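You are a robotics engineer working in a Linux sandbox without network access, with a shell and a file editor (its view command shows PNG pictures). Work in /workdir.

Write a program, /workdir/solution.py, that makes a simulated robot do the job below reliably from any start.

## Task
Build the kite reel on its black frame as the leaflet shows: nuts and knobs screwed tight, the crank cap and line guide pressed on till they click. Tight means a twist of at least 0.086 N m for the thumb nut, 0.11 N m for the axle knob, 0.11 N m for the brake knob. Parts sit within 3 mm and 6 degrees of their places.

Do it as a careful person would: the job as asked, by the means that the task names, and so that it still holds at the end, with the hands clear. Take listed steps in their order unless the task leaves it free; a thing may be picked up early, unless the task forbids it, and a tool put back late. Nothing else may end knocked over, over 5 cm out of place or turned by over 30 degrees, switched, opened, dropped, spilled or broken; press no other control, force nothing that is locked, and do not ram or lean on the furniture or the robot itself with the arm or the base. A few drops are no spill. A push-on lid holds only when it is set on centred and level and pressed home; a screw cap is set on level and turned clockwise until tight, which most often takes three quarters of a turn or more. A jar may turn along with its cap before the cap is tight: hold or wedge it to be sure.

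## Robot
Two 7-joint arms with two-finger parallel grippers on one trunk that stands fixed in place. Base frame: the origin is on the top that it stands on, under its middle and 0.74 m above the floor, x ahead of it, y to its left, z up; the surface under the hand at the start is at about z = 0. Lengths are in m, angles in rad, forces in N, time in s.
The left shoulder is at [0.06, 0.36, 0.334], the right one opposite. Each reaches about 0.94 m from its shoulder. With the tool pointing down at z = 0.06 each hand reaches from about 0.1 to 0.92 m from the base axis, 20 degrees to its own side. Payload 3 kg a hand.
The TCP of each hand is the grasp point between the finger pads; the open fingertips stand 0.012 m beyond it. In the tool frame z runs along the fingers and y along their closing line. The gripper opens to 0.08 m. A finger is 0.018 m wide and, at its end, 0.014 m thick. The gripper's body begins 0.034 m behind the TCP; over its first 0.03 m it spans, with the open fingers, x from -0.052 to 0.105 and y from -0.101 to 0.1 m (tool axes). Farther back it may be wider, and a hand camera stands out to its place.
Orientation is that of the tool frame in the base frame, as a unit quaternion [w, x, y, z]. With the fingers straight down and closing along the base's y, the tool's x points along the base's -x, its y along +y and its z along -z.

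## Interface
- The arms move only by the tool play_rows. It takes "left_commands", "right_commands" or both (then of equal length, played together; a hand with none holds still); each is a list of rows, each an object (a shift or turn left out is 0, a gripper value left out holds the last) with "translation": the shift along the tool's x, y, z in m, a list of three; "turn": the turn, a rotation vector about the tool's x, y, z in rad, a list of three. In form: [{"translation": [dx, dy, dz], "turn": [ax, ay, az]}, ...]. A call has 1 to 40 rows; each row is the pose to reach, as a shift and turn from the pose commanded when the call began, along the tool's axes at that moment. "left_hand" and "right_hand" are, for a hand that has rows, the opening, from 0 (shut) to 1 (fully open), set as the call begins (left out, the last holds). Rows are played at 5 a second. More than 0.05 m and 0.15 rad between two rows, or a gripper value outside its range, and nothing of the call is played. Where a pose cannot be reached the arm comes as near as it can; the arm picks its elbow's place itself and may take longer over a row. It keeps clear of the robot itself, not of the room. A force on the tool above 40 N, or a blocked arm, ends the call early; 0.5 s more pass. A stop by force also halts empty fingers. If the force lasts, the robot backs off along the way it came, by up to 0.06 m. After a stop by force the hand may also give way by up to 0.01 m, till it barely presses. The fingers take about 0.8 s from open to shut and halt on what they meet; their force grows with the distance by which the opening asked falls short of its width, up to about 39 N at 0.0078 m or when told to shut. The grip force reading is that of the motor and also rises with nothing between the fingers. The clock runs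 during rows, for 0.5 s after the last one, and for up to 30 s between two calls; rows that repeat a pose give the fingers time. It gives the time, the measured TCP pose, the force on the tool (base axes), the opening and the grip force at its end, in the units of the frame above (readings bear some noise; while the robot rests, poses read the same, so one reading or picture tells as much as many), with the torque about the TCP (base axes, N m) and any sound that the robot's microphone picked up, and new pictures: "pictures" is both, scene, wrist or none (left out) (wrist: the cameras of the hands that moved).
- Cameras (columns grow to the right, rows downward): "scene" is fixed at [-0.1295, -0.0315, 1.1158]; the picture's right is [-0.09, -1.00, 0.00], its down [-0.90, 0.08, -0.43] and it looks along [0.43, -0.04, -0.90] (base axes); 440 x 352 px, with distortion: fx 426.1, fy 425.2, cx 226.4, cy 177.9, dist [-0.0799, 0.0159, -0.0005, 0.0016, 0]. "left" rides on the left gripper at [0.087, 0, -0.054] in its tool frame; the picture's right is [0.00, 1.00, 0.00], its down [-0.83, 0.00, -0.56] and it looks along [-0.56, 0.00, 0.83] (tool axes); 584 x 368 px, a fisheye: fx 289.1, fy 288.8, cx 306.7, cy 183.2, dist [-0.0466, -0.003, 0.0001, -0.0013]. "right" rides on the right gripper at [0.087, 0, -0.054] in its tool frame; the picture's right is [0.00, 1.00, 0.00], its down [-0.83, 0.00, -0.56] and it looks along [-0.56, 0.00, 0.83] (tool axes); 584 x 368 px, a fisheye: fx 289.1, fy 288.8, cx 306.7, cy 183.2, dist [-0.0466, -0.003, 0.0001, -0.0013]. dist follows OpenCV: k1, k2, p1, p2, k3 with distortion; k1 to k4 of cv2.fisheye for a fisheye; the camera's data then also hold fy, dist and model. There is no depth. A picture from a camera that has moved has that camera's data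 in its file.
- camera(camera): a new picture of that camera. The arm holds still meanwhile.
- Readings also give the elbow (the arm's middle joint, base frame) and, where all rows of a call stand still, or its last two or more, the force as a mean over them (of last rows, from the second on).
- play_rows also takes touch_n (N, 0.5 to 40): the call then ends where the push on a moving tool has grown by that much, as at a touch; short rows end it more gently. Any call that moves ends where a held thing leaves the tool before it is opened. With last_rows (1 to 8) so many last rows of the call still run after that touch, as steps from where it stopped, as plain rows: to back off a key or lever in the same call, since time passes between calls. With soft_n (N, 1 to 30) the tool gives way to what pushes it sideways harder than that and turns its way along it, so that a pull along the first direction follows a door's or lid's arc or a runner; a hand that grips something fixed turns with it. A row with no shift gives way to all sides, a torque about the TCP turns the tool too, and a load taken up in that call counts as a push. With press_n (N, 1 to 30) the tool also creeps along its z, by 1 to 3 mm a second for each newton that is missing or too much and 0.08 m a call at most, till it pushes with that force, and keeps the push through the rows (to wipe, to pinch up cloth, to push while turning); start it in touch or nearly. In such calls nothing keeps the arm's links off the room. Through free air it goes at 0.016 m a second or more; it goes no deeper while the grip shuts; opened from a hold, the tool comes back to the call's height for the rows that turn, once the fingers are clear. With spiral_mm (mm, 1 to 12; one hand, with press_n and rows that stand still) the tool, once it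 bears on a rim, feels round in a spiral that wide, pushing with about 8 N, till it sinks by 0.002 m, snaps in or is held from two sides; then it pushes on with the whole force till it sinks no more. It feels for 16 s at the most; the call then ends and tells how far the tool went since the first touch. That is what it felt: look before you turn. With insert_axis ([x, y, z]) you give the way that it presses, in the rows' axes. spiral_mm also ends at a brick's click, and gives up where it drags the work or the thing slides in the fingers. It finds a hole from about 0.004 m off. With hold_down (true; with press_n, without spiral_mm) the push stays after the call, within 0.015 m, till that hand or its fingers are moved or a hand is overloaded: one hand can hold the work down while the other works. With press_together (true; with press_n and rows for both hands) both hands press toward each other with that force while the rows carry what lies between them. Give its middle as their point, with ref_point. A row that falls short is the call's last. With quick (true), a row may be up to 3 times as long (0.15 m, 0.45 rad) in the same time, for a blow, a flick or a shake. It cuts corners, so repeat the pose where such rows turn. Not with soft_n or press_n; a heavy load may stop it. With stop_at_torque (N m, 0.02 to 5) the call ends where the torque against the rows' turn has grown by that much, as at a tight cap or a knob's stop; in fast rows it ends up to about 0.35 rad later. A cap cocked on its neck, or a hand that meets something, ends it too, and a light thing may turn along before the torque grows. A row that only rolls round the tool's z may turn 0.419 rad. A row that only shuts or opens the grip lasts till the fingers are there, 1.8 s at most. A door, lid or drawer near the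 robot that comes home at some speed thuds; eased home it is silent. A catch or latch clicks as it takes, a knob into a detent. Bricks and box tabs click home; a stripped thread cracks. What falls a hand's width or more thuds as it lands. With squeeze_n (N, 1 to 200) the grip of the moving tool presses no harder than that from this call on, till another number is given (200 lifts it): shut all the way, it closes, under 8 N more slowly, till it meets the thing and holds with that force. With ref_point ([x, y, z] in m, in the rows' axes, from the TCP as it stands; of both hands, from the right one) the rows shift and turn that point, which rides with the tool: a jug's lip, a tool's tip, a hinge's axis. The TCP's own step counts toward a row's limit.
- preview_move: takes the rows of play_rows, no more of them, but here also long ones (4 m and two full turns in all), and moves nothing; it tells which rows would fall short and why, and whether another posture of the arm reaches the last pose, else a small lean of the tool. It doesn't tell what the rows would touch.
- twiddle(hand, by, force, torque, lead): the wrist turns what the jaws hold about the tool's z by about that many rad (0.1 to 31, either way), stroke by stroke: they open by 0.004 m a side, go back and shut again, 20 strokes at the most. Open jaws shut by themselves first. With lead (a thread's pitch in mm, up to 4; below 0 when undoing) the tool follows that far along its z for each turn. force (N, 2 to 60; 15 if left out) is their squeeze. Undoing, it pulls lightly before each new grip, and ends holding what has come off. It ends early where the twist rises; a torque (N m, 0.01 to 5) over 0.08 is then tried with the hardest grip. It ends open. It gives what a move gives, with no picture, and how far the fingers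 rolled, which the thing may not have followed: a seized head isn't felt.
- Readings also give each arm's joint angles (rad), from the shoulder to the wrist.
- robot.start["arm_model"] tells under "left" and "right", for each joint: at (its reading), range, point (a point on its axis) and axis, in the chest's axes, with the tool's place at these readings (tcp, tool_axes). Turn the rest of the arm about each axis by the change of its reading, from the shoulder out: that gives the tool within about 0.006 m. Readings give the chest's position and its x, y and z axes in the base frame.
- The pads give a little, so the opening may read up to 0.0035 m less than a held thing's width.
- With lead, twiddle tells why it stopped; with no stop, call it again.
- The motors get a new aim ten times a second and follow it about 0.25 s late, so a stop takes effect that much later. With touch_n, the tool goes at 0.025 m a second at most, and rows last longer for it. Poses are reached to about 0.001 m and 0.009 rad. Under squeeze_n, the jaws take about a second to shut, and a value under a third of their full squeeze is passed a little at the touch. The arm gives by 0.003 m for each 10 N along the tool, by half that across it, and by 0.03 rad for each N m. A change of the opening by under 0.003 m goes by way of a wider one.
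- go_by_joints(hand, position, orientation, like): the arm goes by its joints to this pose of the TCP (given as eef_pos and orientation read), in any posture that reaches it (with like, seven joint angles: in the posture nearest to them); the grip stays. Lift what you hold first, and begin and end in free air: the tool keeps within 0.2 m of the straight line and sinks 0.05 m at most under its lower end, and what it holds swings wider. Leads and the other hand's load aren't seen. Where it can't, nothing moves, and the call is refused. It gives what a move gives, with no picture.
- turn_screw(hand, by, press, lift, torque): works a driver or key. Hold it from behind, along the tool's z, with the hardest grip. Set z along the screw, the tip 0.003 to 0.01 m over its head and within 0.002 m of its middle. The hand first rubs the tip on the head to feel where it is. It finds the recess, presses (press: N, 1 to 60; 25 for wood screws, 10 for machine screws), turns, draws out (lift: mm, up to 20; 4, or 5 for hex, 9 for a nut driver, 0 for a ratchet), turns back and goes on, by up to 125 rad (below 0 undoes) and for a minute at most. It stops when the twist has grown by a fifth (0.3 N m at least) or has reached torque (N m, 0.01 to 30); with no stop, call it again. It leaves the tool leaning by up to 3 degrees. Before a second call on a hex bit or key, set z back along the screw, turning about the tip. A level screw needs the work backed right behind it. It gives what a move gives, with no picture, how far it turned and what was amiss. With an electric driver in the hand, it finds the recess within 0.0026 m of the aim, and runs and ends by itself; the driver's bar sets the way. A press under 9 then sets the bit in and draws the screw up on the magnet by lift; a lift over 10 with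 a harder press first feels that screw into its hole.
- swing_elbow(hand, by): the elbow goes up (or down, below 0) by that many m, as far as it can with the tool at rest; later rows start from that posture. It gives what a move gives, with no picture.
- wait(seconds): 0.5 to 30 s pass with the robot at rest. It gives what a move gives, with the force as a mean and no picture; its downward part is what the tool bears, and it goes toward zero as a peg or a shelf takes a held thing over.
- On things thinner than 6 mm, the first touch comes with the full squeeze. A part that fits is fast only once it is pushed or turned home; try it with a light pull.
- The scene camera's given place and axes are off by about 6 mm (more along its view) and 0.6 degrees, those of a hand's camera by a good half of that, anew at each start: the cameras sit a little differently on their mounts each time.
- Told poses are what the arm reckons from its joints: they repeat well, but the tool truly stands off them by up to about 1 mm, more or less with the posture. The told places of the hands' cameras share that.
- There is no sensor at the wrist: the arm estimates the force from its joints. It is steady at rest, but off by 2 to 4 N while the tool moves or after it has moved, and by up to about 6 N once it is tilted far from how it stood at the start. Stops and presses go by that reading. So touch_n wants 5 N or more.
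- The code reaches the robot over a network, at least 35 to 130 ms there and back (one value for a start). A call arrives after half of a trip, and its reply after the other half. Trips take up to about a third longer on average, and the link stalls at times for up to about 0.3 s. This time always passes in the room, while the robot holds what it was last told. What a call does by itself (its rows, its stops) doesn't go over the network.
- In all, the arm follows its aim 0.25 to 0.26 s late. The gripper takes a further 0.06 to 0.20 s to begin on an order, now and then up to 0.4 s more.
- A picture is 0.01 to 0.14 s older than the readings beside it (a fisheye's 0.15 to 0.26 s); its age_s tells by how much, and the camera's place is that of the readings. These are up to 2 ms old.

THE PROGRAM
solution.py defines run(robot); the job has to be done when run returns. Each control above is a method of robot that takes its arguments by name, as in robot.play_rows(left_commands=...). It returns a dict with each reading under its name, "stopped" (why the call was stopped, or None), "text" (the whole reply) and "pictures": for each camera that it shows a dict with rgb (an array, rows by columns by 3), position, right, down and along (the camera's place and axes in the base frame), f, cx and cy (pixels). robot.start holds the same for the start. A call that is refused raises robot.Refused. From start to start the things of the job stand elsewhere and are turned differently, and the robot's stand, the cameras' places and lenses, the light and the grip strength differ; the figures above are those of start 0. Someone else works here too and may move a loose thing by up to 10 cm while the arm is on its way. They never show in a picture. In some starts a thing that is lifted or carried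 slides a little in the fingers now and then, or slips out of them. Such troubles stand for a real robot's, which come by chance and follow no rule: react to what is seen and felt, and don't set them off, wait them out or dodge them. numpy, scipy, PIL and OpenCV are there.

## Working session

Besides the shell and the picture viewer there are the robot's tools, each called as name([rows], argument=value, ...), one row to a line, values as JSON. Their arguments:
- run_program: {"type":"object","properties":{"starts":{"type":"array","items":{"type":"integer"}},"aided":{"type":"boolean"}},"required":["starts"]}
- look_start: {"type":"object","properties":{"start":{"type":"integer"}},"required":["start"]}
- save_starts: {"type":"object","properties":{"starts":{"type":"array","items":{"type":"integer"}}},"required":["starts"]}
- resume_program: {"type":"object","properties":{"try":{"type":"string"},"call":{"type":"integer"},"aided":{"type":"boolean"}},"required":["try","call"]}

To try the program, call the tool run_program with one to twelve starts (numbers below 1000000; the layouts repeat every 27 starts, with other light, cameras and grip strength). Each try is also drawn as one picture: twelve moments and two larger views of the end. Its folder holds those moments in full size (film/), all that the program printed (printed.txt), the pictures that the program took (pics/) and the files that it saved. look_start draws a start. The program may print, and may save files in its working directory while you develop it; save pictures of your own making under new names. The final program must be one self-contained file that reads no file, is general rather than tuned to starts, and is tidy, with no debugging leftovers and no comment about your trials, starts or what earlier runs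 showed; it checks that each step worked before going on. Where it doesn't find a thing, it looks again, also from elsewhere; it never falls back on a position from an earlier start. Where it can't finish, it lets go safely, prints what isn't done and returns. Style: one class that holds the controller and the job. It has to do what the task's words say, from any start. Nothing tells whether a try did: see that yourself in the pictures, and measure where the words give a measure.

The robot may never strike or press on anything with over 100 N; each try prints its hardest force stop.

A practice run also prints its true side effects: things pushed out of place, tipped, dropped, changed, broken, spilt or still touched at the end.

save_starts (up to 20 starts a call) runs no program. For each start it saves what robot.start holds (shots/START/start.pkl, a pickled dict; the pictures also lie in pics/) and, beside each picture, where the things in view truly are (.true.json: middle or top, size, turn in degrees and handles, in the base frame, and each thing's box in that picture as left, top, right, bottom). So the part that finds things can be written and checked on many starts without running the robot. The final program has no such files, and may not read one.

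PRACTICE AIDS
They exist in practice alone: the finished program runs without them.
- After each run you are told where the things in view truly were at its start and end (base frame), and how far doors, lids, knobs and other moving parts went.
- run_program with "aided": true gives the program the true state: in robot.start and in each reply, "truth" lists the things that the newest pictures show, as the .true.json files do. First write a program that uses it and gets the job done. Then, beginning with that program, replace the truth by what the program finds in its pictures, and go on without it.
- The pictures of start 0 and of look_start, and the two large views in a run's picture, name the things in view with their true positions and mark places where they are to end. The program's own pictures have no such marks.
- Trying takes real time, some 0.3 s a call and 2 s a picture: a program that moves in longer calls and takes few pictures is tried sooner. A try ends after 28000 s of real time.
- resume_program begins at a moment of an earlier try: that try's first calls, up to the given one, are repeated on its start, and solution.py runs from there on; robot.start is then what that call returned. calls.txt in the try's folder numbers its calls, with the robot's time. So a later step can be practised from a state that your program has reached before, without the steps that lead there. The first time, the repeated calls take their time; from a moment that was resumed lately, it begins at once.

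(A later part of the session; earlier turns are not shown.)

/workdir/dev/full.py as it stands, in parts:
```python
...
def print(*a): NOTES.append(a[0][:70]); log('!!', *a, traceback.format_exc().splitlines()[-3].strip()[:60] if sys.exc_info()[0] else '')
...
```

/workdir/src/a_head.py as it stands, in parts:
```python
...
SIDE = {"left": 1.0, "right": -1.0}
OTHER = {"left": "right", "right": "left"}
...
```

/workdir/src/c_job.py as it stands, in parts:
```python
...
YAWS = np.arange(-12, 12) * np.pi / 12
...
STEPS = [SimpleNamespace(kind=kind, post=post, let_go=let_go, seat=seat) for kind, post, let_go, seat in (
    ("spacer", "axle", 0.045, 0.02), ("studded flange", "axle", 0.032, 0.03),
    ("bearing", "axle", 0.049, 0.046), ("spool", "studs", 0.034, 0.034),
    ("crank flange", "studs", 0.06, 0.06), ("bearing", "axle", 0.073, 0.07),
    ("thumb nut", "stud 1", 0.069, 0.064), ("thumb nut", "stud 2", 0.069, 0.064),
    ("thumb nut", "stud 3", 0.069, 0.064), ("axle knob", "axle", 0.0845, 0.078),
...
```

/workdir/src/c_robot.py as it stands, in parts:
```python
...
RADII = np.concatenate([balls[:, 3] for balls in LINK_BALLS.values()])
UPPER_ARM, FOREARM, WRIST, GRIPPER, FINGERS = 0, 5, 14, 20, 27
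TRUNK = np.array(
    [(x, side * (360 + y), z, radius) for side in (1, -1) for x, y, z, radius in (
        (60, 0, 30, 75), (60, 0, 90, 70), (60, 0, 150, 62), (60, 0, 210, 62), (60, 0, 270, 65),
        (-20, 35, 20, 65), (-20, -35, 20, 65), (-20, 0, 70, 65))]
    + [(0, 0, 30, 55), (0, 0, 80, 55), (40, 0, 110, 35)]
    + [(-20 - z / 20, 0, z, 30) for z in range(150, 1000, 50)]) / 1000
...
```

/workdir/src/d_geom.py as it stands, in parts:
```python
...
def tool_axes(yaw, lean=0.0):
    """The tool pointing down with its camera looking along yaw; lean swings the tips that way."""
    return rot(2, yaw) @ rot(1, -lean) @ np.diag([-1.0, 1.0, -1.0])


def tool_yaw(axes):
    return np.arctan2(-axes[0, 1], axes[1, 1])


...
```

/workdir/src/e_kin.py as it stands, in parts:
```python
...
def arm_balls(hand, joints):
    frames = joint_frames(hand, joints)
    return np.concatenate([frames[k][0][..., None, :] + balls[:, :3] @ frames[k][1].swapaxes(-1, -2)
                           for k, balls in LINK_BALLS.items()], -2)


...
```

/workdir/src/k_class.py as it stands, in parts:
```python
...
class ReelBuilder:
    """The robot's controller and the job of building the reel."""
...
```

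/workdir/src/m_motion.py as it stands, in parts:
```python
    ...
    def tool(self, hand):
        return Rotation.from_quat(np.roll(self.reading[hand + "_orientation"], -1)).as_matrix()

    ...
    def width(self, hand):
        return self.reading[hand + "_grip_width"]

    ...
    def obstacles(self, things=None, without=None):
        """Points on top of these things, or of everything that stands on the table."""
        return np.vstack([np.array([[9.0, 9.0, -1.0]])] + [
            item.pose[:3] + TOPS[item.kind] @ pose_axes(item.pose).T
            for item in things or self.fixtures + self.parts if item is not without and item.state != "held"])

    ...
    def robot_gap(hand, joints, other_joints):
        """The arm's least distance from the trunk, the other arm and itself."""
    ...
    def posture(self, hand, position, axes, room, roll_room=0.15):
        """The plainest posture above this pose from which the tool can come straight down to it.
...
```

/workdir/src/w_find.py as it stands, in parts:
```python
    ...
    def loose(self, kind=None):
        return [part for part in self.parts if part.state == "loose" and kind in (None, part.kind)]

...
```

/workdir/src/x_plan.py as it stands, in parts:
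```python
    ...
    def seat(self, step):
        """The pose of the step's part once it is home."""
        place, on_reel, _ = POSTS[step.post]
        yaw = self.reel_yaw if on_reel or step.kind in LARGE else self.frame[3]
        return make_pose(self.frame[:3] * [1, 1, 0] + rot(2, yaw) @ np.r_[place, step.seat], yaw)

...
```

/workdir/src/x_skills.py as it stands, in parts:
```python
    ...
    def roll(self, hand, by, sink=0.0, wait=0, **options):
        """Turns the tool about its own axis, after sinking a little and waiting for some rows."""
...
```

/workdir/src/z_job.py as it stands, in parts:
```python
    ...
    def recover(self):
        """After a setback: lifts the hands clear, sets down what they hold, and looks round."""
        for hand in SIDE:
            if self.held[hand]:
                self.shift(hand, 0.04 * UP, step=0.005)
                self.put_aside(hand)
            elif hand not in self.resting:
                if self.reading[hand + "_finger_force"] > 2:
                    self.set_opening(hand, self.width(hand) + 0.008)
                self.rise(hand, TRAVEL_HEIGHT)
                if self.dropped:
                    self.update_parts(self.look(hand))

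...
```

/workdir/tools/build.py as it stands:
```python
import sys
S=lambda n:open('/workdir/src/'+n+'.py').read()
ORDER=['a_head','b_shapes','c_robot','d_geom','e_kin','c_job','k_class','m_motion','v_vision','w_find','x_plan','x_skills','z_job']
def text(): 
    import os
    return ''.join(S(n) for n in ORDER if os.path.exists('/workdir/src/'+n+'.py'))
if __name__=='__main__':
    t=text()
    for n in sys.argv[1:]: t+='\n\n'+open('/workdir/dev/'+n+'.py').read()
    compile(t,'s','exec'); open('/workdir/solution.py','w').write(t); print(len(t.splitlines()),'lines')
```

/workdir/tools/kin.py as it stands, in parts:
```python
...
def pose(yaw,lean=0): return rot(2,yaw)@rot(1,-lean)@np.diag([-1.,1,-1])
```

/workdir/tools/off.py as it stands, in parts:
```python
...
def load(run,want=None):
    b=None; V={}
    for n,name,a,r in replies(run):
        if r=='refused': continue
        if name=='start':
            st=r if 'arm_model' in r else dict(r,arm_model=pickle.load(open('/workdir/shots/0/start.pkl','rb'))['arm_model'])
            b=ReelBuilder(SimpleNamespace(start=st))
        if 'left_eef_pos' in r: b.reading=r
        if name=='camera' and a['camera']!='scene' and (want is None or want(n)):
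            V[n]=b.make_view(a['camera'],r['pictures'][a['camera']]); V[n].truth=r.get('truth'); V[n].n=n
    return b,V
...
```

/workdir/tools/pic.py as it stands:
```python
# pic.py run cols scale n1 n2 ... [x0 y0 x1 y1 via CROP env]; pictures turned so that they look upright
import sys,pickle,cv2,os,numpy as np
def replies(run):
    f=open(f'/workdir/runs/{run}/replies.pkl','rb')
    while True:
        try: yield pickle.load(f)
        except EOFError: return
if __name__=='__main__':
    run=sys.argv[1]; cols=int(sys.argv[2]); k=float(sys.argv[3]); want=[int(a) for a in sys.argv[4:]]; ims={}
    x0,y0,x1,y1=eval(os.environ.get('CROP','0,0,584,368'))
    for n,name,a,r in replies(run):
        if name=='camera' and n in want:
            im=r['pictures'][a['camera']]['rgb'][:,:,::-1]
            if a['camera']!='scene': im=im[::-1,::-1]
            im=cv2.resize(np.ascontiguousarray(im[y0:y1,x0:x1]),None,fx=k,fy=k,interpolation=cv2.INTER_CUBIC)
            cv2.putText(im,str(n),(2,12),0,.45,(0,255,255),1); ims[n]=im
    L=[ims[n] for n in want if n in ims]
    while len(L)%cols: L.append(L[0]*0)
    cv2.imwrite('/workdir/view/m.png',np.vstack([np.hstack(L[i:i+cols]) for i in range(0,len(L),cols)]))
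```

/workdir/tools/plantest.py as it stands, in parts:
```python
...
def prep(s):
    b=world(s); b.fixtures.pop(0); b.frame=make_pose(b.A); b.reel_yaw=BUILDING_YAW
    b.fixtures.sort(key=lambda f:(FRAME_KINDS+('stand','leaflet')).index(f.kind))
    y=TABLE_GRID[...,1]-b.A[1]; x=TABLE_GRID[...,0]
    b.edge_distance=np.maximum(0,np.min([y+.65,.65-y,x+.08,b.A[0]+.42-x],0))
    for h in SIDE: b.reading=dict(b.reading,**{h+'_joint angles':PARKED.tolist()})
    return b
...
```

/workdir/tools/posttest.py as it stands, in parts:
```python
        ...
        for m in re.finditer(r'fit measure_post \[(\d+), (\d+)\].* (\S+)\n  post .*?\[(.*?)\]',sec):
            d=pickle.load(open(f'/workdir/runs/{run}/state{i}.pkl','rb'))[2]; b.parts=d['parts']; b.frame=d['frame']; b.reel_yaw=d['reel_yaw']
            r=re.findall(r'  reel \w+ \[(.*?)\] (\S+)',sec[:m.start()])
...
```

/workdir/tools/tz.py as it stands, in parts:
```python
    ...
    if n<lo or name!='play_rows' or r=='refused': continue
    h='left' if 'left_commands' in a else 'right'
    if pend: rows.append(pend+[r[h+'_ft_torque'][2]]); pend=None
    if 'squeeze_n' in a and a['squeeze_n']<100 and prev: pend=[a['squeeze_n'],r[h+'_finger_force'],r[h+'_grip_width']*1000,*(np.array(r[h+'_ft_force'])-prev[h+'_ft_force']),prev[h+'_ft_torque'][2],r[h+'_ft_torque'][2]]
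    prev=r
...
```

View /workdir/view/m.png

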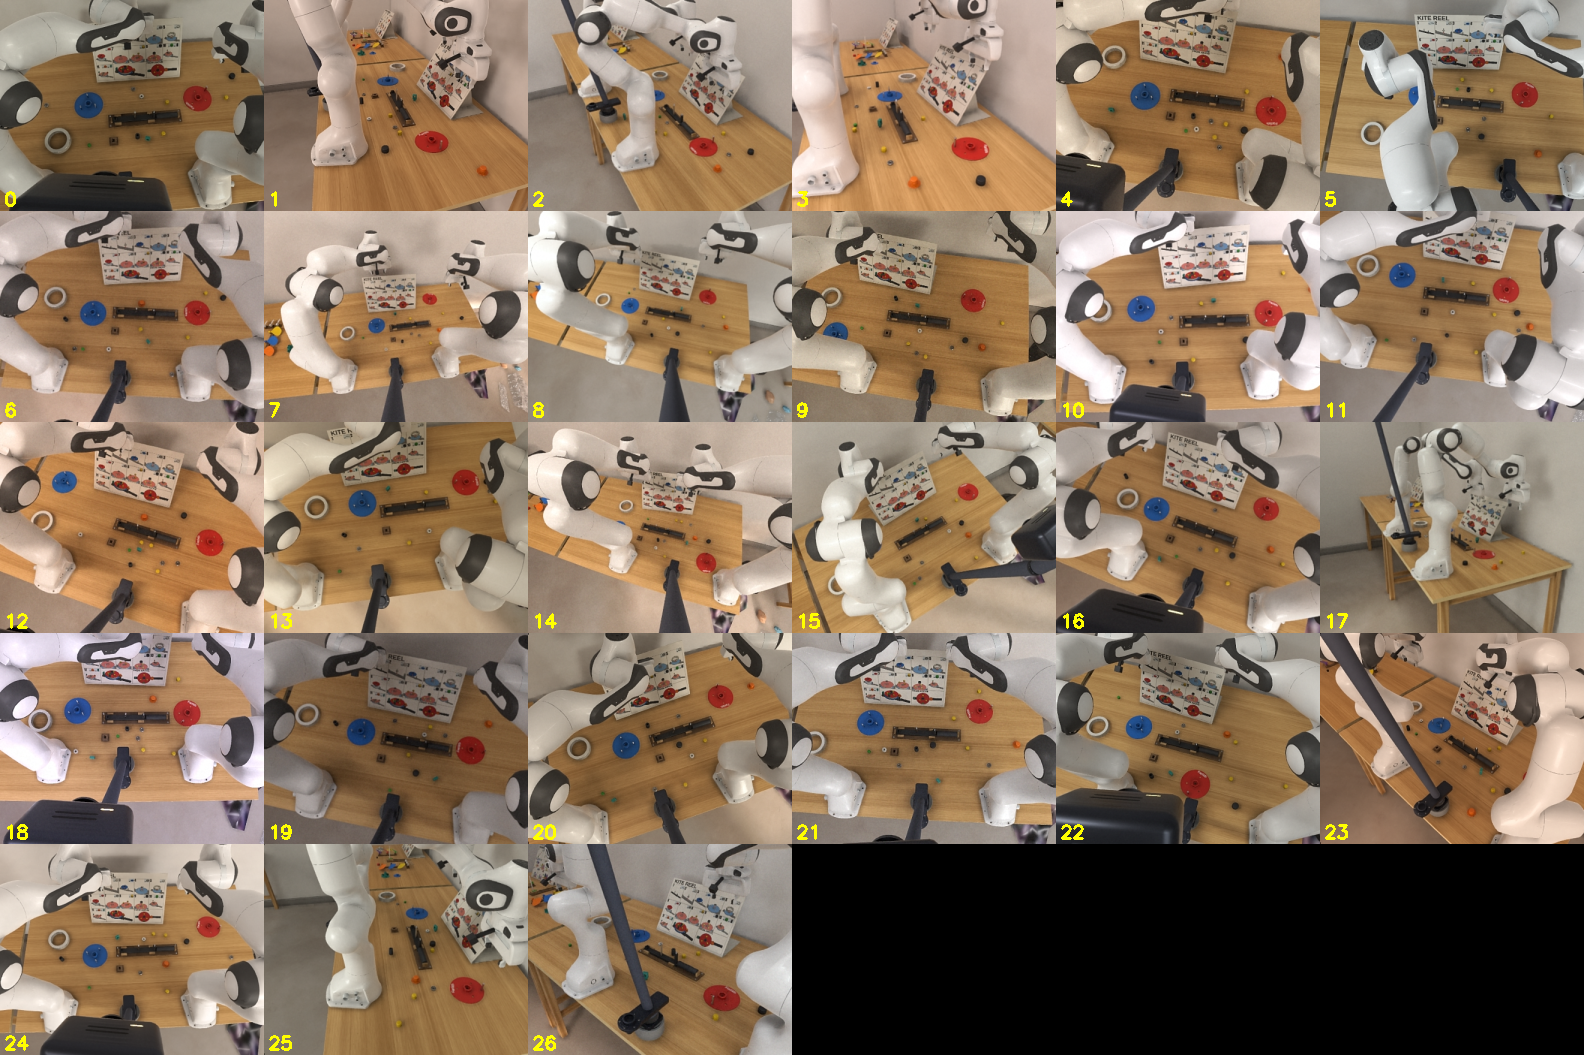

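```bash
cd /workdir/tools; cat > t1.py <<'E'
from off import *
import sys
run,a0,a1=sys.argv[1],int(sys.argv[2]),int(sys.argv[3]); kind=sys.argv[4] if len(sys.argv)>4 else None
for n,name,a,r in replies(run):
    if r=='refused' or not a0<=n<=a1: continue
    T=[(t['centre'],t['tilt']) for t in r.get('truth') or [] if t['name']==kind]
    if name=='camera': print(n,'camera',T); continue
    if name=='wait': continue
    h=a.get('hand') or ('left' if 'left_commands' in a else 'right')
    R=Rotation.from_quat(np.roll(r[h+'_orientation'],-1)).as_matrix()
    print(n,name,h,np.array(r[h+'_eef_pos'])*1000,'yaw',round(np.degrees(tool_yaw(R))),'lean',round(np.degrees(np.arccos(-R[2,2]))),'w',r[h+'_grip_width'],'F',r[h+'_ft_force'],'ff',r[h+'_finger_force'],r['stopped'] or '',T)
E
cp t1.py trace.py; python3 trace.py 031_start126 113 132 'crank grip' | cut -c1-200
```

```text
113 play_rows left [234.3 -10.5 149.8] yaw -180 lean 0 w 0.08 F [-0.8, 0.9, 3.0] ff 0.1  [([0.176, -0.015, 0.017], 0)]
115 camera [([0.176, -0.015, 0.017], 0)]
116 play_rows right [ 270.7 -773.2  407.5] yaw -46 lean 0 w 0.0296 F [1.8, 1.4, -1.0] ff 0.0  [([0.176, -0.015, 0.017], 0)]
117 play_rows left [233.8  -9.9 169.7] yaw 180 lean 0 w 0.08 F [-2.1, -1.1, 0.3] ff 0.1  [([0.176, -0.015, 0.017], 0)]
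118 go_by_joints left [379.9 200.3 200.6] yaw -92 lean 0 w 0.08 F [1.2, -1.0, 1.0] ff 0.1  [([0.176, -0.015, 0.017], 0)]
119 go_by_joints left [465.  492.6 297.6] yaw -23 lean 0 w 0.08 F [-0.9, -1.5, 0.7] ff 0.0  [([0.176, -0.015, 0.017], 0)]
120 go_by_joints left [270.4 773.2 407.5] yaw 46 lean 0 w 0.08 F [-0.5, -0.1, 0.0] ff 0.0  [([0.176, -0.015, 0.017], 0)]
121 go_by_joints right [ 420.5 -450.6  339.9] yaw 44 lean 0 w 0.0296 F [-0.2, -0.4, -0.4] ff 0.0  [([0.176, -0.015, 0.017], 0)]
122 go_by_joints right [ 395.4 -146.9  254.7] yaw 112 lean 0 w 0.0296 F [0.4, -0.1, -0.4] ff 0.1  [([0.176, -0.015, 0.017], 0)]
123 go_by_joints right [138.3  32.4 170.3] yaw 180 lean 0 w 0.0296 F [2.2, 0.1, -0.4] ff 0.0  [([0.176, -0.015, 0.017], 0)]
124 play_rows right [138.9  32.1 101.5] yaw 180 lean 0 w 0.0296 F [0.2, 0.6, 0.6] ff 0.1  [([0.176, -0.015, 0.017], 0)]
125 play_rows right [138.5  32.1 121.6] yaw 180 lean 0 w 0.0296 F [0.9, 0.3, 0.3] ff 0.0  [([0.176, -0.015, 0.017], 0)]
126 play_rows right [109.3  32.6 121.3] yaw 180 lean 0 w 0.0296 F [0.6, 0.3, -1.1] ff 0.1  [([0.176, -0.015, 0.017], 0)]
128 camera [([0.176, -0.015, 0.017], 0)]
129 play_rows right [139.3  32.4 121.5] yaw 180 lean 0 w 0.0296 F [-1.3, 1.1, -0.7] ff 0.1  [([0.176, -0.015, 0.017], 0)]
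130 play_rows right [139.2  33.1  40.9] yaw 180 lean 0 w 0.0296 F [0.3, -0.7, 0.2] ff 0.1  [([0.102, -0.002, 0.009], 90)]
132 camera [([0.102, -0.002, 0.009], 90)]
```

```bash
cd /workdir; grep -vE "    fit |touch_n|lower to" runs/031_start128/log.txt | cut -c1-330 | sed -n 3,80p
```

```text
ready ['stand', 'leaflet'] [('crank cap', 154, 262, np.float64(1.0)), ('brake knob', 462, -659, np.float64(1.3)), ('bearing', 95, 19, np.float64(1.0)), ('thumb nut', 70, -127, np.float64(1.2)), ('line guide', 107, 216, np.float64(0.6)), ('crank grip', 416, -48, np.float64(1.3)), ('spool', 412, 316, np.float64(1.0)), ('axle knob'
 pick axle knob [ 266.82 -168.67    0.      0.  ] left yaw 0 lean 0.0 open 0.044 #105 t175 r227
  held [ 268.18 -167.59    0.      0.  ] ([0.269, -0.167, 0.01], 14.0) offset [ 0.2   0.   19.08] seen 0.0 w 0.0284 #126 t228 r258
 put aside #126 t228 r258
saved 0 136
== step 0 spacer #136 t240 r275
  post axle [ 0.34  0.2  -0.06  0.  ] #148 t255 r287
 pick spacer [ 418.98 -216.11    0.      0.  ] left yaw -15 lean 0.0 open 0.036 #148 t255 r287
!! Trying again: the spacer is no longer where it was. File "solution.py", line 1298, in find_again
== step 0 spacer #161 t268 r299
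  post axle [0.18 0.16 0.11 0.  ] #172 t279 r308
 pick spacer [ 195.08 -207.83    0.      0.  ] left yaw 15 lean 0.0 open 0.036 #172 t279 r308
    in hand [-0.05  0.08 14.18] (array([-0.56,  0.53,  9.  ]), 0)
  held [ 195.08 -208.09    0.      0.  ] ([0.195, -0.207, 0.005], 100.0) offset [-0.33  0.   14.17] seen [-0.05  0.08 14.18] w 0.0209 #198 t306 r330
    in hand [-1.05 -0.29 14.17] (array([-0.41,  0.29,  9.2 ]), 0)
  fitted spacer [ 334.84 -160.42   20.16] ([0.335, -0.16, 0.025], [0.02, 0.03], 85.0, 0) #217 t327 r351
saved 1 217
== step 1 studded flange #217 t327 r351
  post axle [-0.33  0.23  0.64  0.  ] #229 t339 r363
 pick studded flange [ 352.97   87.44   -0.   1350.  ] left yaw -43 lean 0.0 open 0.041 #229 t339 r363
    in hand [-0.44  0.08 24.6 ] (array([0.49, 0.1 , 1.9 ]), 0)
  held [ 353.53   87.89    0.   1356.54] ([0.353, 0.088, 0.022], -73.0) offset [ 0.   0.  24.6] seen [-0.44  0.08 24.6 ] w 0.0333 #248 t362 r386
    in hand [ 0.7  -0.29 24.61] (array([ 0.5 , -0.08,  3.1 ]), 0)
  fitted studded flange [ 334.71 -159.39   29.25] ([0.335, -0.159, 0.052], [0.03, 0.074], -50.0, 0) #274 t390 r417
saved 2 274
== step 2 bearing #274 t390 r417
  post axle [0.03 0.47 0.09 0.  ] #286 t402 r430
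 pick bearing [ 419.87 -216.45    0.      0.  ] left yaw 150 lean 0.0 open 0.036 #286 t402 r430
    in hand [-0.87  0.86 15.37] (array([-0.59,  0.65, 10.9 ]), 1)
!! Trying again: the bearing slipped out of the fingers. File "solution.py", line 459, in after_move
== step 2 bearing #315 t436 r460
  RESTS [321, 327, 335] bearing [96.45 17.61  0.  ] [-0.  0.  0.] 0.74 ([0.097, 0.018, 0.004], -51.0, 0) #335 t464 r483
  RESTS [346, 352, 358] bearing [ 418.06 -218.13    0.  ] [-0.  0.  0.] 0.56 ([0.419, -0.217, 0.004], -76.0, 0) #358 t506 r510
  post axle [0.26 0.13 0.34 0.  ] #371 t527 r528
 pick bearing [ 418.06 -218.13    0.     -0.01] right yaw 150 lean 0.0 open 0.036 #371 t527 r528
    in hand [-0.4   0.46 14.48] (array([-1.12, -0.82,  9.99]), 0)
  held [ 419.33 -218.32    0.     -0.01] ([0.419, -0.217, 0.004], -76.0) offset [-0.22  0.   14.48] seen [-0.4   0.46 14.48] w 0.0203 #397 t558 r553
    in hand [-2.57 -0.49 14.48] (array([-1.79,  0.64, 10.5 ]), 1)
   #411 play_rows {'press_n': 10, 'spiral_mm': 2} [ 333.2 -159.5   64.1] F [-3.1, -0.3, 0.3] T [0.04, -0.39, 0.12] w 0.0203 the right tool went since the first touch: [-0.0021, 0.0003, -0.027] | stopped in row 2 (right hand): it sank and bears again, or is held from two sides; the commanded pose is now the measured one
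  fitted bearing [ 335.14 -160.52   45.57] ([0.335, -0.16, 0.05], [0.046, 0.053], 114.0, 0) #426 t596 r608
saved 3 433
== step 3 spool #433 t604 r615
  reel left [ 334.45 -159.95] 99.8 [([0.335, -0.159, 0.052], -140.0)] #442 t620 r628
  post studs [ 0.19  0.29 -0.82  0.  ] #454 t634 r641
 pick spool [412.05 315.97   0.     0.  ] left yaw -60 lean 0.0 open 0.029 #454 t634 r641
    in hand [ -0.36 -50.55  26.93] (array([ -0.37, -50.11,  12.9 ]), 0)
  held [410.68 319.16   0.     0.  ] ([0.411, 0.319, 0.013], 177.0) offset [ -0.07 -50.2   26.92] seen [ -0.36 -50.55  26.93] w 0.0139 #476 t661 r663
    in hand [  0.52 -50.57  26.93] (array([  0.29, -50.2 ,  13.23]), 0)
  fitted spool [ 333.84 -159.75   32.93] ([0.334, -0.159, 0.047], [0.034, 0.06], -131.0, 0) #502 t691 r693
saved 4 502
== step 4 crank flange #502 t691 r693
  reel left [ 333.96 -159.57] 101.2 [([0.335, -0.16, 0.052], -140.0)] #507 t695 r697
  post studs [ 1.   -0.9  -0.93  0.  ] #523 t718 r716
 pick crank flange [ 457.1  -472.43    0.     20.  ] right yaw -30 lean 0.0 open 0.048 #523 t718 r716
    in hand [ 0.15 -0.18 17.79] (array([ 0.75,  0.48, -5.5 ]), 0)
  held [ 455.81 -473.08    0.     21.72] ([0.456, -0.472, 0.023], 91.0) offset [ 0.3   0.   17.79] seen [ 0.15 -0.18 17.79] w 0.0331 #543 t744 r738
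    in hand [ 1.88 -1.   17.8 ] (array([ 0.82, -0.42, -5.3 ]), 0)
  fitted crank flange [ 334.89 -161.76   59.92] ([0.335, -0.161, 0.083], [0.06, 0.106], -169.0, 0) #562 t764 r764
saved 5 562
== step 5 bearing #562 t764 r764
 pick bearing [96.45 17.61  0.   -0.07] right yaw -150 lean 0.42 open 0.036 #562 t764 r788
  held [97.24 16.61  0.   -0.07] ([0.097, 0.018, 0.004], -51.0) offset [ 6.69 -0.   17.11] seen 0.0 w 0.02 #584 t814 r816
 put aside #584 t814 r816
   #585 go_by_joints {'hand': 'right'} [181.3  41.  170.2] F [-2.0, -1.3, -3.2] T [0.05, -0.16, 0.01] w 0.0 heard: thud | stopped (right hand): the held thing left the tool; the commanded pose is now the measured one
!! Trying again: the bearing slipped out of the fingers. File "solution.py", line 459, in after_move
== step 5 bearing #588 t820 r824
  RESTS [598, 604, 610] spacer [112.58  25.05   0.  ] [0. 0. 0.] 0.56 ([0.335, -0.16, 0.025], 85.0, 0) #610 t858 r852
   REFUSED go_by_joints it found no way there; nothing moved
   REFUSED go_by_joints it found no way there; nothing moved
  RESTS [625, 632, 644] bearing [ 277.89 -168.82   10.9 ] [114.  90.   0.] 0.17 ([0.335, -0.16, 0.049], 116.0, 0) #644 t908 r886
 search bearing #644 t908 r886
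  reel left [ 334.75 -160.86] 102.1 [([0.335, -0.16, 0.052], -139.0), ([0.335, -0.161, 0.083], -259.0)] #654 t927 r899
!! Giving up: a bearing is nowhere to be found. Not done: bearing, thumb nut, thumb nut, thumb nut, axle knob, crank grip, crank cap, brake knob, line guide. File "solution.py", line 1654, in search
```

```bash
cd /workdir; grep -E "pick|!!|==|stopped \(|REFUSED|RESTS|search|twists" runs/031_start118/log.txt | cut -c1-210 | head -90
```

```text
 pick thumb nut [376.76 -96.28   0.     0.  ] left yaw -30 lean 0.0 open 0.033 #106 t169 r233
== step 0 spacer #140 t232 r280
 pick spacer [306.47  53.81   0.     0.  ] left yaw -60 lean 0.0 open 0.036 #152 t247 r295
!! Trying again: the spacer is no longer where it was. File "solution.py", line 1298, in find_again
== step 0 spacer #165 t260 r306
 pick spacer [236.81 102.98   0.     0.  ] right yaw 0 lean 0.0 open 0.036 #179 t281 r321
== step 1 studded flange #227 t335 r376
 pick studded flange [ 361.08  203.98    0.   1420.  ] left yaw -39 lean 0.0 open 0.041 #243 t359 r397
== step 2 bearing #292 t412 r451
 pick bearing [307.77  53.92   0.     0.  ] left yaw -60 lean 0.0 open 0.036 #304 t424 r462
== step 3 spool #358 t484 r522
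 pick spool [352.99 410.81   0.     0.  ] right yaw 0 lean 0.0 open 0.029 #379 t511 r545
== step 4 crank flange #424 t569 r598
 pick crank flange [ 316.23 -429.68    0.   2610.  ] left yaw -45 lean 0.2 open 0.048 #433 t584 r610
   REFUSED go_by_joints it found no way there; nothing moved
 pick crank flange [ 338.22  159.38   -0.   2870.  ] right yaw 30 lean 0.0 open 0.048 #487 t665 r688
== step 5 bearing #533 t719 r748
 pick bearing [ 165.12 -555.59    0.      0.  ] right yaw -60 lean -0.6 open 0.036 #533 t719 r753
 pick bearing [ 358.34 -399.68    0.      0.  ] right yaw 0 lean 0.0 open 0.036 #581 t801 r840
   REFUSED go_by_joints it found no way there; nothing moved
== step 6 thumb nut #652 t878 r941
 pick thumb nut [400.47 -20.38   0.     0.  ] left yaw 0 lean 0.0 open 0.026 #673 t908 r965
  twists [-0.05, -0.01, 0.0, -0.06, 0.06, 0.01, 0.11, -0.08, 0.03, 0.03, 0.05, 0.04, 0.0, -0.1, 0.03, -0.04, 0.02, 0.02, -0.02, -0.1, 0.07, 0.05, 0.03, -0.08, 0.08, 0.18, 0.16, 0.23, 0.13, 0.21, 0.11] #816 t113
== step 7 thumb nut #826 t1146 r1354
 pick thumb nut [ 537.1  -532.43    0.      0.  ] right yaw 0 lean 0.0 open 0.033 #846 t1173 r1377
  twists [-0.03, -0.05, -0.01, -0.04, -0.1, 0.03, -0.06, 0.05, 0.04, -0.02, 0.02, 0.04, -0.09, 0.03, -0.04, -0.01, 0.01, -0.02, -0.07, 0.0, -0.01, 0.13, -0.02, -0.09, 0.05, 0.13, 0.05, 0.1, 0.18, 0.09, 0.17] #9
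== step 8 thumb nut #999 t1422 r1749
 pick thumb nut [ 93.88 -47.41   0.     0.  ] left yaw 120 lean 0.35 open 0.033 #1009 t1439 r1778
 pick thumb nut [278.88 100.73  -0.     0.  ] right yaw -30 lean 0.0 open 0.033 #1051 t1519 r1828
  twists [-0.03, 0.05, 0.02, -0.02, 0.04, -0.05, -0.03, -0.04, 0.04, -0.02, -0.03, 0.03, -0.09, -0.03, -0.12, -0.01, -0.02, -0.07, 0.03, -0.02, 0.02, 0.04, -0.08, 0.03, -0.02, 0.17, 0.11, 0.16, 0.08, 0.24, 0.19
== step 9 axle knob #1214 t1782 r2303
 pick axle knob [ 184.24 -304.66    0.      0.  ] left yaw -120 lean 0.35 open 0.044 #1214 t1782 r2316
   REFUSED go_by_joints it found no way there; nothing moved
!! Trying again: the left hand was stopped on its way. File "solution.py", line 1180, in reach
== step 9 axle knob #1233 t1822 r2341
 pick axle knob [ 184.24 -304.66    0.      0.  ] left yaw -150 lean 0.2 open 0.037 #1233 t1822 r2358
   REFUSED go_by_joints it found no way there; nothing moved
!! Trying again: the left hand was stopped on its way. File "solution.py", line 1180, in reach
== step 9 axle knob #1247 t1852 r2372
 pick axle knob [ 184.24 -304.66    0.      0.  ] left yaw -120 lean 0.35 open 0.044 #1247 t1852 r2392
   REFUSED go_by_joints it found no way there; nothing moved
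!! Trying again: the left hand was stopped on its way. File "solution.py", line 1180, in reach
== step 9 axle knob #1261 t1884 r2408
 pick axle knob [ 184.24 -304.66    0.      0.  ] left yaw -150 lean 0.2 open 0.037 #1261 t1884 r2426
   REFUSED go_by_joints it found no way there; nothing moved
!! Trying again: the left hand was stopped on its way. File "solution.py", line 1180, in reach
== step 9 axle knob #1275 t1915 r2445
 pick axle knob [ 184.24 -304.66    0.      0.  ] left yaw -180 lean 0.2 open 0.037 #1275 t1915 r2463
   REFUSED go_by_joints it found no way there; nothing moved
!! Trying again: the left hand was stopped on its way. File "solution.py", line 1180, in reach
== step 9 axle knob #1289 t1946 r2480
 pick axle knob [ 184.24 -304.66    0.      0.  ] right yaw 30 lean -0.8 open 0.037 #1289 t1946 r2498
   REFUSED go_by_joints it found no way there; nothing moved
 pick axle knob [ 400.07 -300.9     0.      0.  ] right yaw 0 lean 0.0 open 0.044 #1335 t2029 r2572
  twists [0.03, -0.03, 0.01, -0.05, -0.03, -0.01, 0.0, 0.07, 0.02, -0.1, 0.25, 0.13, 0.19, 0.16, 0.23, 0.16] #1433 t2196 r2835
== step 10 crank grip #1443 t2204 r2844
 pick crank grip [ 87.83 145.     0.     0.  ] right yaw 30 lean 0.0 open 0.034 #1468 t2243 r2875
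== step 11 crank cap #1516 t2296 r2928
 pick crank cap [185.87 109.34   0.     0.  ] right yaw 0 lean 0.0 open 0.03 #1542 t2337 r2965
== step 12 brake knob #1648 t2468 r3105
 pick brake knob [ 441.19 -673.64    0.      0.  ] right yaw 15 lean 0.0 open 0.04 #1648 t2468 r3106
 pick brake knob [ 419.65 -601.11   -0.      0.  ] right yaw 75 lean 0.0 open 0.04 #1685 t2516 r3144
 pick brake knob [ 380.54 -460.65    0.      0.  ] left yaw 105 lean -0.6 open 0.04 #1712 t2553 r3191
 pick brake knob [ 359.32 -419.4     0.      0.  ] left yaw -60 lean 0.2 open 0.04 #1749 t2615 r3246
   REFUSED go_by_joints it found no way there; nothing moved
   REFUSED go_by_joints it found no way there; nothing moved
!! Trying again: the brake knob stays out of reach. File "solution.py", line 1699, in choose
== step 12 brake knob #1788 t2675 r3288
 pick brake knob [ 399.39 -380.11   -0.      0.  ] right yaw -15 lean 0.0 open 0.04 #1788 t2675 r3299
 pick brake knob [ 398.62 -380.54   -0.      0.  ] left yaw -30 lean 0.2 open 0.04 #1820 t2729 r3352
 pick brake knob [ 399.45 -380.8     0.      0.  ] right yaw 45 lean 0.0 open 0.04 #1858 t2795 r3412
 pick brake knob [ 399.63 -380.77   -0.      0.  ] left yaw -90 lean 0.2 open 0.04 #1890 t2857 r3472
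!! Trying again: the brake knob stays out of reach. File "solution.py", line 1699, in choose
== step 12 brake knob #1922 t2923 r3516
 pick brake knob [ 399.72 -379.07   -0.      0.  ] right yaw -75 lean 0.0 open 0.04 #1922 t2923 r3536
 pick brake knob [ 398.84 -379.47   -0.      0.  ] left yaw 0 lean 0.2 open 0.04 #1953 t2985 r3598
   REFUSED go_by_joints it found no way there; nothing moved
 pick brake knob [ 398.93 -380.3     0.      0.  ] right yaw -45 lean 0.0 open 0.04 #1992 t3053 r3675
 pick brake knob [ 399.53 -379.22    0.      0.  ] left yaw 135 lean -0.2 open 0.04 #2023 t3119 r3750
!! Trying again: the brake knob stays out of reach. File "solution.py", line 1699, in choose
== step 12 brake knob #2061 t3194 r3819
 pick brake knob [ 400.43 -381.33    0.      0.  ] right yaw 105 lean 0.0 open 0.04 #2061 t3194 r3840
 pick brake knob [ 399.45 -380.81    0.      0.  ] left yaw -120 lean 0.2 open 0.04 #2095 t3260 r3925
 pick brake knob [ 404.77 -377.36    0.      0.  ] right yaw 135 lean 0.0 open 0.04 #2132 t3328 r4007
 pick brake knob [ 401.86 -383.49   -0.      0.  ] left yaw 165 lean -0.2 open 0.04 #2169 t3397 r4098
!! Trying again: the brake knob stays out of reach. File "solution.py", line 1699, in choose
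== step 12 brake knob #2204 t3466 r4163
 pick brake knob [ 400.17 -381.21    0.      0.  ] right yaw 165 lean 0.0 open 0.04 #2204 t3466 r4184
 pick brake knob [ 399.37 -382.16    0.      0.  ] left yaw -60 lean 0.2 open 0.04 #2236 t3532 r4274
 pick brake knob [ 400.28 -380.64    0.      0.  ] right yaw -105 lean 0.0 open 0.04 #2274 t3605 r4374
```

```bash
cd /workdir; grep -E "^   #12[1-4][0-9] |REFUSED" runs/031_start118/log.txt | cut -c1-420 | head -14; cd tools; python3 trace.py 031_start118 1214 1233 | cut -c1-150; cat > st.py <<'E'
from off import *
def state(run,i):
    first,n,d=pickle.load(open(f'/workdir/runs/{run}/state{i}.pkl','rb'))
    b=None
    for k,name,a,r in replies(run):
        if r=='refused': continue
        if name=='start':
            s=r if 'arm_model' in r else dict(r,arm_model=pickle.load(open('/workdir/shots/0/start.pkl','rb'))['arm_model'])
            b=ReelBuilder(SimpleNamespace(start=s))
        if k>n: break
        if 'left_eef_pos' in r: b.reading=r
    b.__dict__.update(d)
    for p in b.parts:
        if hasattr(p,'step'): p.step=STEPS[p.step]
    return b
E
cat > t2.py <<'E'
from st import *
b=state('031_start118',12); step=STEPS[12]
print(b.frame,[(p.kind,p.pose[:2]) for p in b.loose()])
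room=cKDTree(b.obstacles())
for hand in SIDE:
  for rr in (1.95,1.0,0.15):
    print(hand,rr,[ (lambda f: f and round(f[1],1))(b.posture(hand,np.r_[b.seat(step)[:2],0.0915],tool_axes(y),room,rr)) for y in YAWS[::2]])
E
python3 t2.py | sed 's/np.float64//g'
```

```text
   REFUSED go_by_joints it found no way there; nothing moved
   REFUSED go_by_joints it found no way there; nothing moved
   REFUSED go_by_joints it found no way there; nothing moved
   #1232 play_rows {} [ 184.1 -304.1   92.9] F [0.3, 1.9, 0.9] T [-0.11, -0.22, 0.2] w 0.0437 left hand out of reach, approached as far as the arm can: row 1 (row 1: the arm would meet the robot's body; short by 0.004 m and 0.0 rad)
   REFUSED go_by_joints it found no way there; nothing moved
   #1246 play_rows {} [ 185.5 -304.1  100.7] F [0.6, 0.9, -0.4] T [-0.01, -0.14, 0.02] w 0.0365 left hand out of reach, approached as far as the arm can: row 1 (row 1: the arm would meet the robot's body; short by 0.011 m and 0.0 rad)
   REFUSED go_by_joints it found no way there; nothing moved
   REFUSED go_by_joints it found no way there; nothing moved
   REFUSED go_by_joints it found no way there; nothing moved
   REFUSED go_by_joints it found no way there; nothing moved
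   REFUSED go_by_joints it found no way there; nothing moved
   REFUSED go_by_joints it found no way there; nothing moved
   REFUSED go_by_joints it found no way there; nothing moved
   REFUSED go_by_joints it found no way there; nothing moved
1214 camera []
1215 play_rows left [270.2 772.9 407.5] yaw 46 lean 0 w 0.0437 F [1.1, 0.5, 0.5] ff 0.0  []
1216 play_rows right [317.7 -88.1 169.2] yaw 32 lean 0 w 0.0602 F [-0.9, -1.5, -2.1] ff 0.1  []
1217 go_by_joints right [ 534.2 -482.3  286.4] yaw -14 lean 9 w 0.0602 F [-0.2, 0.1, -0.1] ff 0.1  []
1218 go_by_joints right [ 147.8 -915.1  375.5] yaw -63 lean 9 w 0.0602 F [0.5, 2.2, -0.1] ff 0.0  []
1219 go_by_joints left [419.7 449.6 340.2] yaw -26 lean 0 w 0.0437 F [0.9, -0.1, -1.2] ff 0.0  []
1220 go_by_joints left [505.7  56.  294.1] yaw -75 lean 12 w 0.0437 F [-0.1, 0.4, 0.7] ff 0.0  []
1221 play_rows left [473.6 -32.1 275.5] yaw -84 lean 14 w 0.0437 F [-0.7, 1.0, -0.3] ff 0.1  []
1222 play_rows left [ 424.8 -116.8  253.7] yaw -94 lean 16 w 0.0437 F [-0.7, 2.2, -0.3] ff 0.1  []
1223 play_rows left [ 359.  -192.1  229.3] yaw -103 lean 17 w 0.0437 F [0.0, 0.7, 0.9] ff 0.0  []
1224 play_rows left [ 278.4 -255.6  201.7] yaw -111 lean 19 w 0.0437 F [0.8, 0.5, 0.3] ff 0.1  []
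1225 play_rows left [ 184.3 -303.5  169.9] yaw -120 lean 20 w 0.0437 F [-0.1, 1.3, -2.6] ff 0.0  []
1226 play_rows left [ 184.4 -303.1  109.6] yaw -120 lean 20 w 0.0437 F [-0.9, 0.1, 0.7] ff 0.0  []
1227 play_rows left [ 184.7 -303.9  129.2] yaw -120 lean 20 w 0.0437 F [-0.9, 0.9, -0.2] ff 0.1  []
1228 play_rows left [ 184.8 -303.9  129.4] yaw -120 lean 20 w 0.0437 F [-1.0, 1.0, -0.1] ff 0.0  []
1230 camera []
1231 play_rows left [ 184.8 -303.9  129.3] yaw -120 lean 20 w 0.0437 F [-1.1, 1.0, 0.1] ff 0.0  []
1232 play_rows left [ 184.1 -304.1   92.9] yaw -120 lean 20 w 0.0437 F [0.3, 1.9, 0.9] ff 0.0  []
1233 play_rows left [ 184.3 -303.1  170. ] yaw -120 lean 20 w 0.0437 F [-0.6, 1.0, -1.3] ff 0.1  []
[ 0.28 -0.11  0.    0.    0.    0.  ] [('brake knob', array([ 0.44, -0.67])), ('line guide', array([ 0.39, -0.16]))]
left 1.95 [(1.7), (0.1), (0.0), (0.1), (0.9), None, None, None, None, None, None, None]
left 1.0 [(0.0), (0.1), (0.0), (0.1), (0.1), (0.1), (1.3), None, None, None, (2.1), (0.1)]
left 0.15 [(0.0), (0.1), (0.0), (0.1), (0.1), (0.1), (0.1), (0.0), (2.0), (0.9), (0.0), (0.1)]
right 1.95 [None, None, None, None, None, None, None, None, None, None, None, None]
right 1.0 [None, None, None, None, None, None, None, None, None, None, None, None]
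right 0.15 [None, None, None, None, None, None, None, None, None, None, None, None]
```

```bash
cd /workdir/tools; cat > t2.py <<'E'
from off import *
import glob,os
def detail(hand,j,o):
    B=arm_balls(hand,j); O=arm_balls(OTHER[hand],o)
    C=np.vstack([TRUNK[:,:3],O]); S=np.r_[TRUNK[:,3],RADII]
    D=np.linalg.norm(B[:FINGERS,None]-C[None],axis=-1)-RADII[:FINGERS,None]-S
    D[:FOREARM]=9
    out=[]
    for lo,hi,nm in((0,len(TRUNK),'trunk'),(len(TRUNK),len(C),'arm')):
        i,k=np.unravel_index(D[:,lo:hi].argmin(),D[:,lo:hi].shape); out.append(f'{nm} own{i} o{k} {D[i,lo+k]*1000:.0f}')
    return out, round(1000*float(ReelBuilder.robot_gap(hand,j,o)))
for run in sorted(os.listdir('../runs')):
    if run[:3]<'026' or not os.path.exists(f'../runs/{run}/replies.pkl'): continue
    for n,name,a,r in replies(run):
        if r=='refused' or name!='play_rows' or 'out of reach' not in r['text']: continue
        h='left' if 'left_commands' in a else 'right'
        t=[l for l in r['text'].splitlines() if 'out of reach' in l][0]
        print(run,n,h,np.array(r[h+'_eef_pos']),*detail(h,np.array(r[h+'_joint angles']),np.array(r[OTHER[h]+'_joint angles'])),t[t.find('('):][:90])
E
python3 t2.py | cut -c1-220 | head -50
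```

```text
027_start14 1250 left [0.28 0.19 0.08] ['trunk own14 o4 94', 'arm own19 o0 419'] 50 (row 15: the arm would meet the robot's body; short by 0.004 m and 0.0 rad)
027_start14 1251 left [0.28 0.19 0.08] ['trunk own14 o4 94', 'arm own19 o0 419'] 50 (row 1: the arm would meet the robot's body; short by 0.0 m and 0.0 rad)
027_start14 1253 left [0.28 0.19 0.08] ['trunk own14 o4 94', 'arm own19 o0 419'] 50 (row 2: the arm would meet the robot's body; short by 0.005 m and 0.0 rad)
027_start14 1254 left [0.28 0.19 0.08] ['trunk own14 o4 94', 'arm own19 o0 419'] 50 (row 1: the arm would meet the robot's body; short by 0.0 m and 0.0 rad)
027_start14 1256 left [0.28 0.19 0.08] ['trunk own14 o4 94', 'arm own19 o0 419'] 50 (row 2: the arm would meet the robot's body; short by 0.005 m and 0.0 rad)
027_start14 1257 left [0.28 0.19 0.08] ['trunk own14 o4 92', 'arm own19 o0 420'] 48 (row 1: the arm would meet the robot's body; short by 0.0 m and 0.0 rad)
027_start2 1419 right [ 0.32 -0.46  0.16] ['trunk own13 o12 70', 'arm own13 o1 645'] 54 (row 1: the arm would meet the robot's body; short by 0.006 m and 0.0 rad)
027_start2 1434 right [ 0.34 -0.45  0.07] ['trunk own13 o12 74', 'arm own5 o4 564'] 52 (row 1: joint 4 at its end (1 is at the shoulder); short by 0.014 m and 0.0 rad)
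027_start2 1468 right [ 0.34 -0.45  0.07] ['trunk own13 o12 81', 'arm own5 o4 554'] 49 (row 1: joint 4 at its end (1 is at the shoulder); short by 0.015 m and 0.0 rad)
028_start11 1084 left [ 0.06 -0.24  0.1 ] ['trunk own22 o10 22', 'arm own16 o0 60'] 15 (row 2: the arm would meet the robot's body; short by 0.029 m and 0.0 rad)
028_start11 1099 left [ 0.06 -0.24  0.1 ] ['trunk own22 o10 23', 'arm own16 o0 60'] 15 (row 2: the arm would meet the robot's body; short by 0.029 m and 0.0 rad)
028_start11 1114 left [ 0.06 -0.24  0.1 ] ['trunk own22 o10 23', 'arm own16 o0 60'] 15 (row 2: the arm would meet the robot's body; short by 0.029 m and 0.0 rad)
028_start11 1123 left [ 0.07 -0.24  0.16] ['trunk own22 o11 34', 'arm own18 o0 54'] 9 (row 1: the arm would meet the robot's body; short by 0.023 m and 0.0 rad)
028_start15 1586 left [ 0.17 -0.25  0.02] ['trunk own6 o26 -3', 'arm own15 o0 61'] -3 (row 1: the arm would meet the robot's body; short by 0.004 m and 0.0 rad)
029_start1 358 right [0.2  0.3  0.11] ['trunk own22 o2 42', 'arm own15 o1 54'] 9 (row 2: the arm would meet the robot's body; short by 0.004 m and 0.0 rad)
029_start1 362 right [0.2  0.3  0.11] ['trunk own22 o2 41', 'arm own15 o1 52'] 7 (row 2: the arm would meet the robot's body; short by 0.004 m and 0.0 rad)
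029_start1 366 right [0.2  0.3  0.11] ['trunk own22 o2 42', 'arm own15 o1 54'] 9 (row 2: the arm would meet the robot's body; short by 0.004 m and 0.0 rad)
030_start1 133 right [0.2  0.3  0.11] ['trunk own22 o2 38', 'arm own15 o0 49'] 4 (row 2: the arm would meet the robot's body; short by 0.004 m and 0.0 rad)
030_start1 137 right [0.2 0.3 0.1] ['trunk own22 o2 38', 'arm own15 o0 50'] 5 (row 2: the arm would meet the robot's body; short by 0.004 m and 0.0 rad)
030_start1 141 right [0.2  0.3  0.11] ['trunk own22 o2 38', 'arm own15 o1 49'] 4 (row 2: the arm would meet the robot's body; short by 0.004 m and 0.0 rad)
030_start14 300 left [0.41 0.36 0.06] ['trunk own14 o3 78', 'arm own14 o1 616'] 78 (row 1: joint 4, 6 at its end (1 is at the shoulder); short by 0.006 m and 0.0 rad)
030_start14 315 left [0.41 0.36 0.06] ['trunk own13 o3 77', 'arm own14 o1 612'] 77 (row 1: joint 4, 6 at its end (1 is at the shoulder); short by 0.005 m and 0.0 rad)
030_start14 329 left [0.41 0.36 0.06] ['trunk own13 o3 78', 'arm own14 o1 613'] 78 (row 1: joint 4, 6 at its end (1 is at the shoulder); short by 0.004 m and 0.0 rad)
030_start14 343 left [0.41 0.36 0.06] ['trunk own13 o3 78', 'arm own14 o1 614'] 78 (row 1: joint 4, 6 at its end (1 is at the shoulder); short by 0.004 m and 0.0 rad)
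030_start14 364 left [0.41 0.36 0.06] ['trunk own13 o3 77', 'arm own14 o1 614'] 77 (row 1: joint 4, 6 at its end (1 is at the shoulder); short by 0.004 m and 0.0 rad)
031_start118 1232 left [ 0.18 -0.3   0.09] ['trunk own20 o10 35', 'arm own16 o0 84'] 35 (row 1: the arm would meet the robot's body; short by 0.004 m and 0.0 rad)
031_start118 1246 left [ 0.19 -0.3   0.1 ] ['trunk own22 o10 36', 'arm own16 o0 73'] 28 (row 1: the arm would meet the robot's body; short by 0.011 m and 0.0 rad)
031_start118 1260 left [ 0.19 -0.3   0.09] ['trunk own20 o10 36', 'arm own16 o0 85'] 36 (row 1: the arm would meet the robot's body; short by 0.004 m and 0.0 rad)
031_start118 1274 left [ 0.18 -0.3   0.1 ] ['trunk own22 o10 35', 'arm own16 o0 72'] 27 (row 1: the arm would meet the robot's body; short by 0.011 m and 0.0 rad)
031_start118 1288 left [ 0.19 -0.3   0.1 ] ['trunk own22 o10 39', 'arm own16 o1 73'] 28 (row 1: the arm would meet the robot's body; short by 0.011 m and 0.0 rad)
031_start118 1475 right [0.12 0.17 0.09] ['trunk own24 o2 39', 'arm own15 o1 83'] 38 (row 2: the arm would meet the robot's body; short by 0.008 m and 0.0 rad)
031_start118 1777 left [ 0.36 -0.42  0.17] ['trunk own20 o12 147', 'arm own14 o0 111'] 66 (row 1: the arm would meet the other arm; short by 0.02 m and 0.035 rad)
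```

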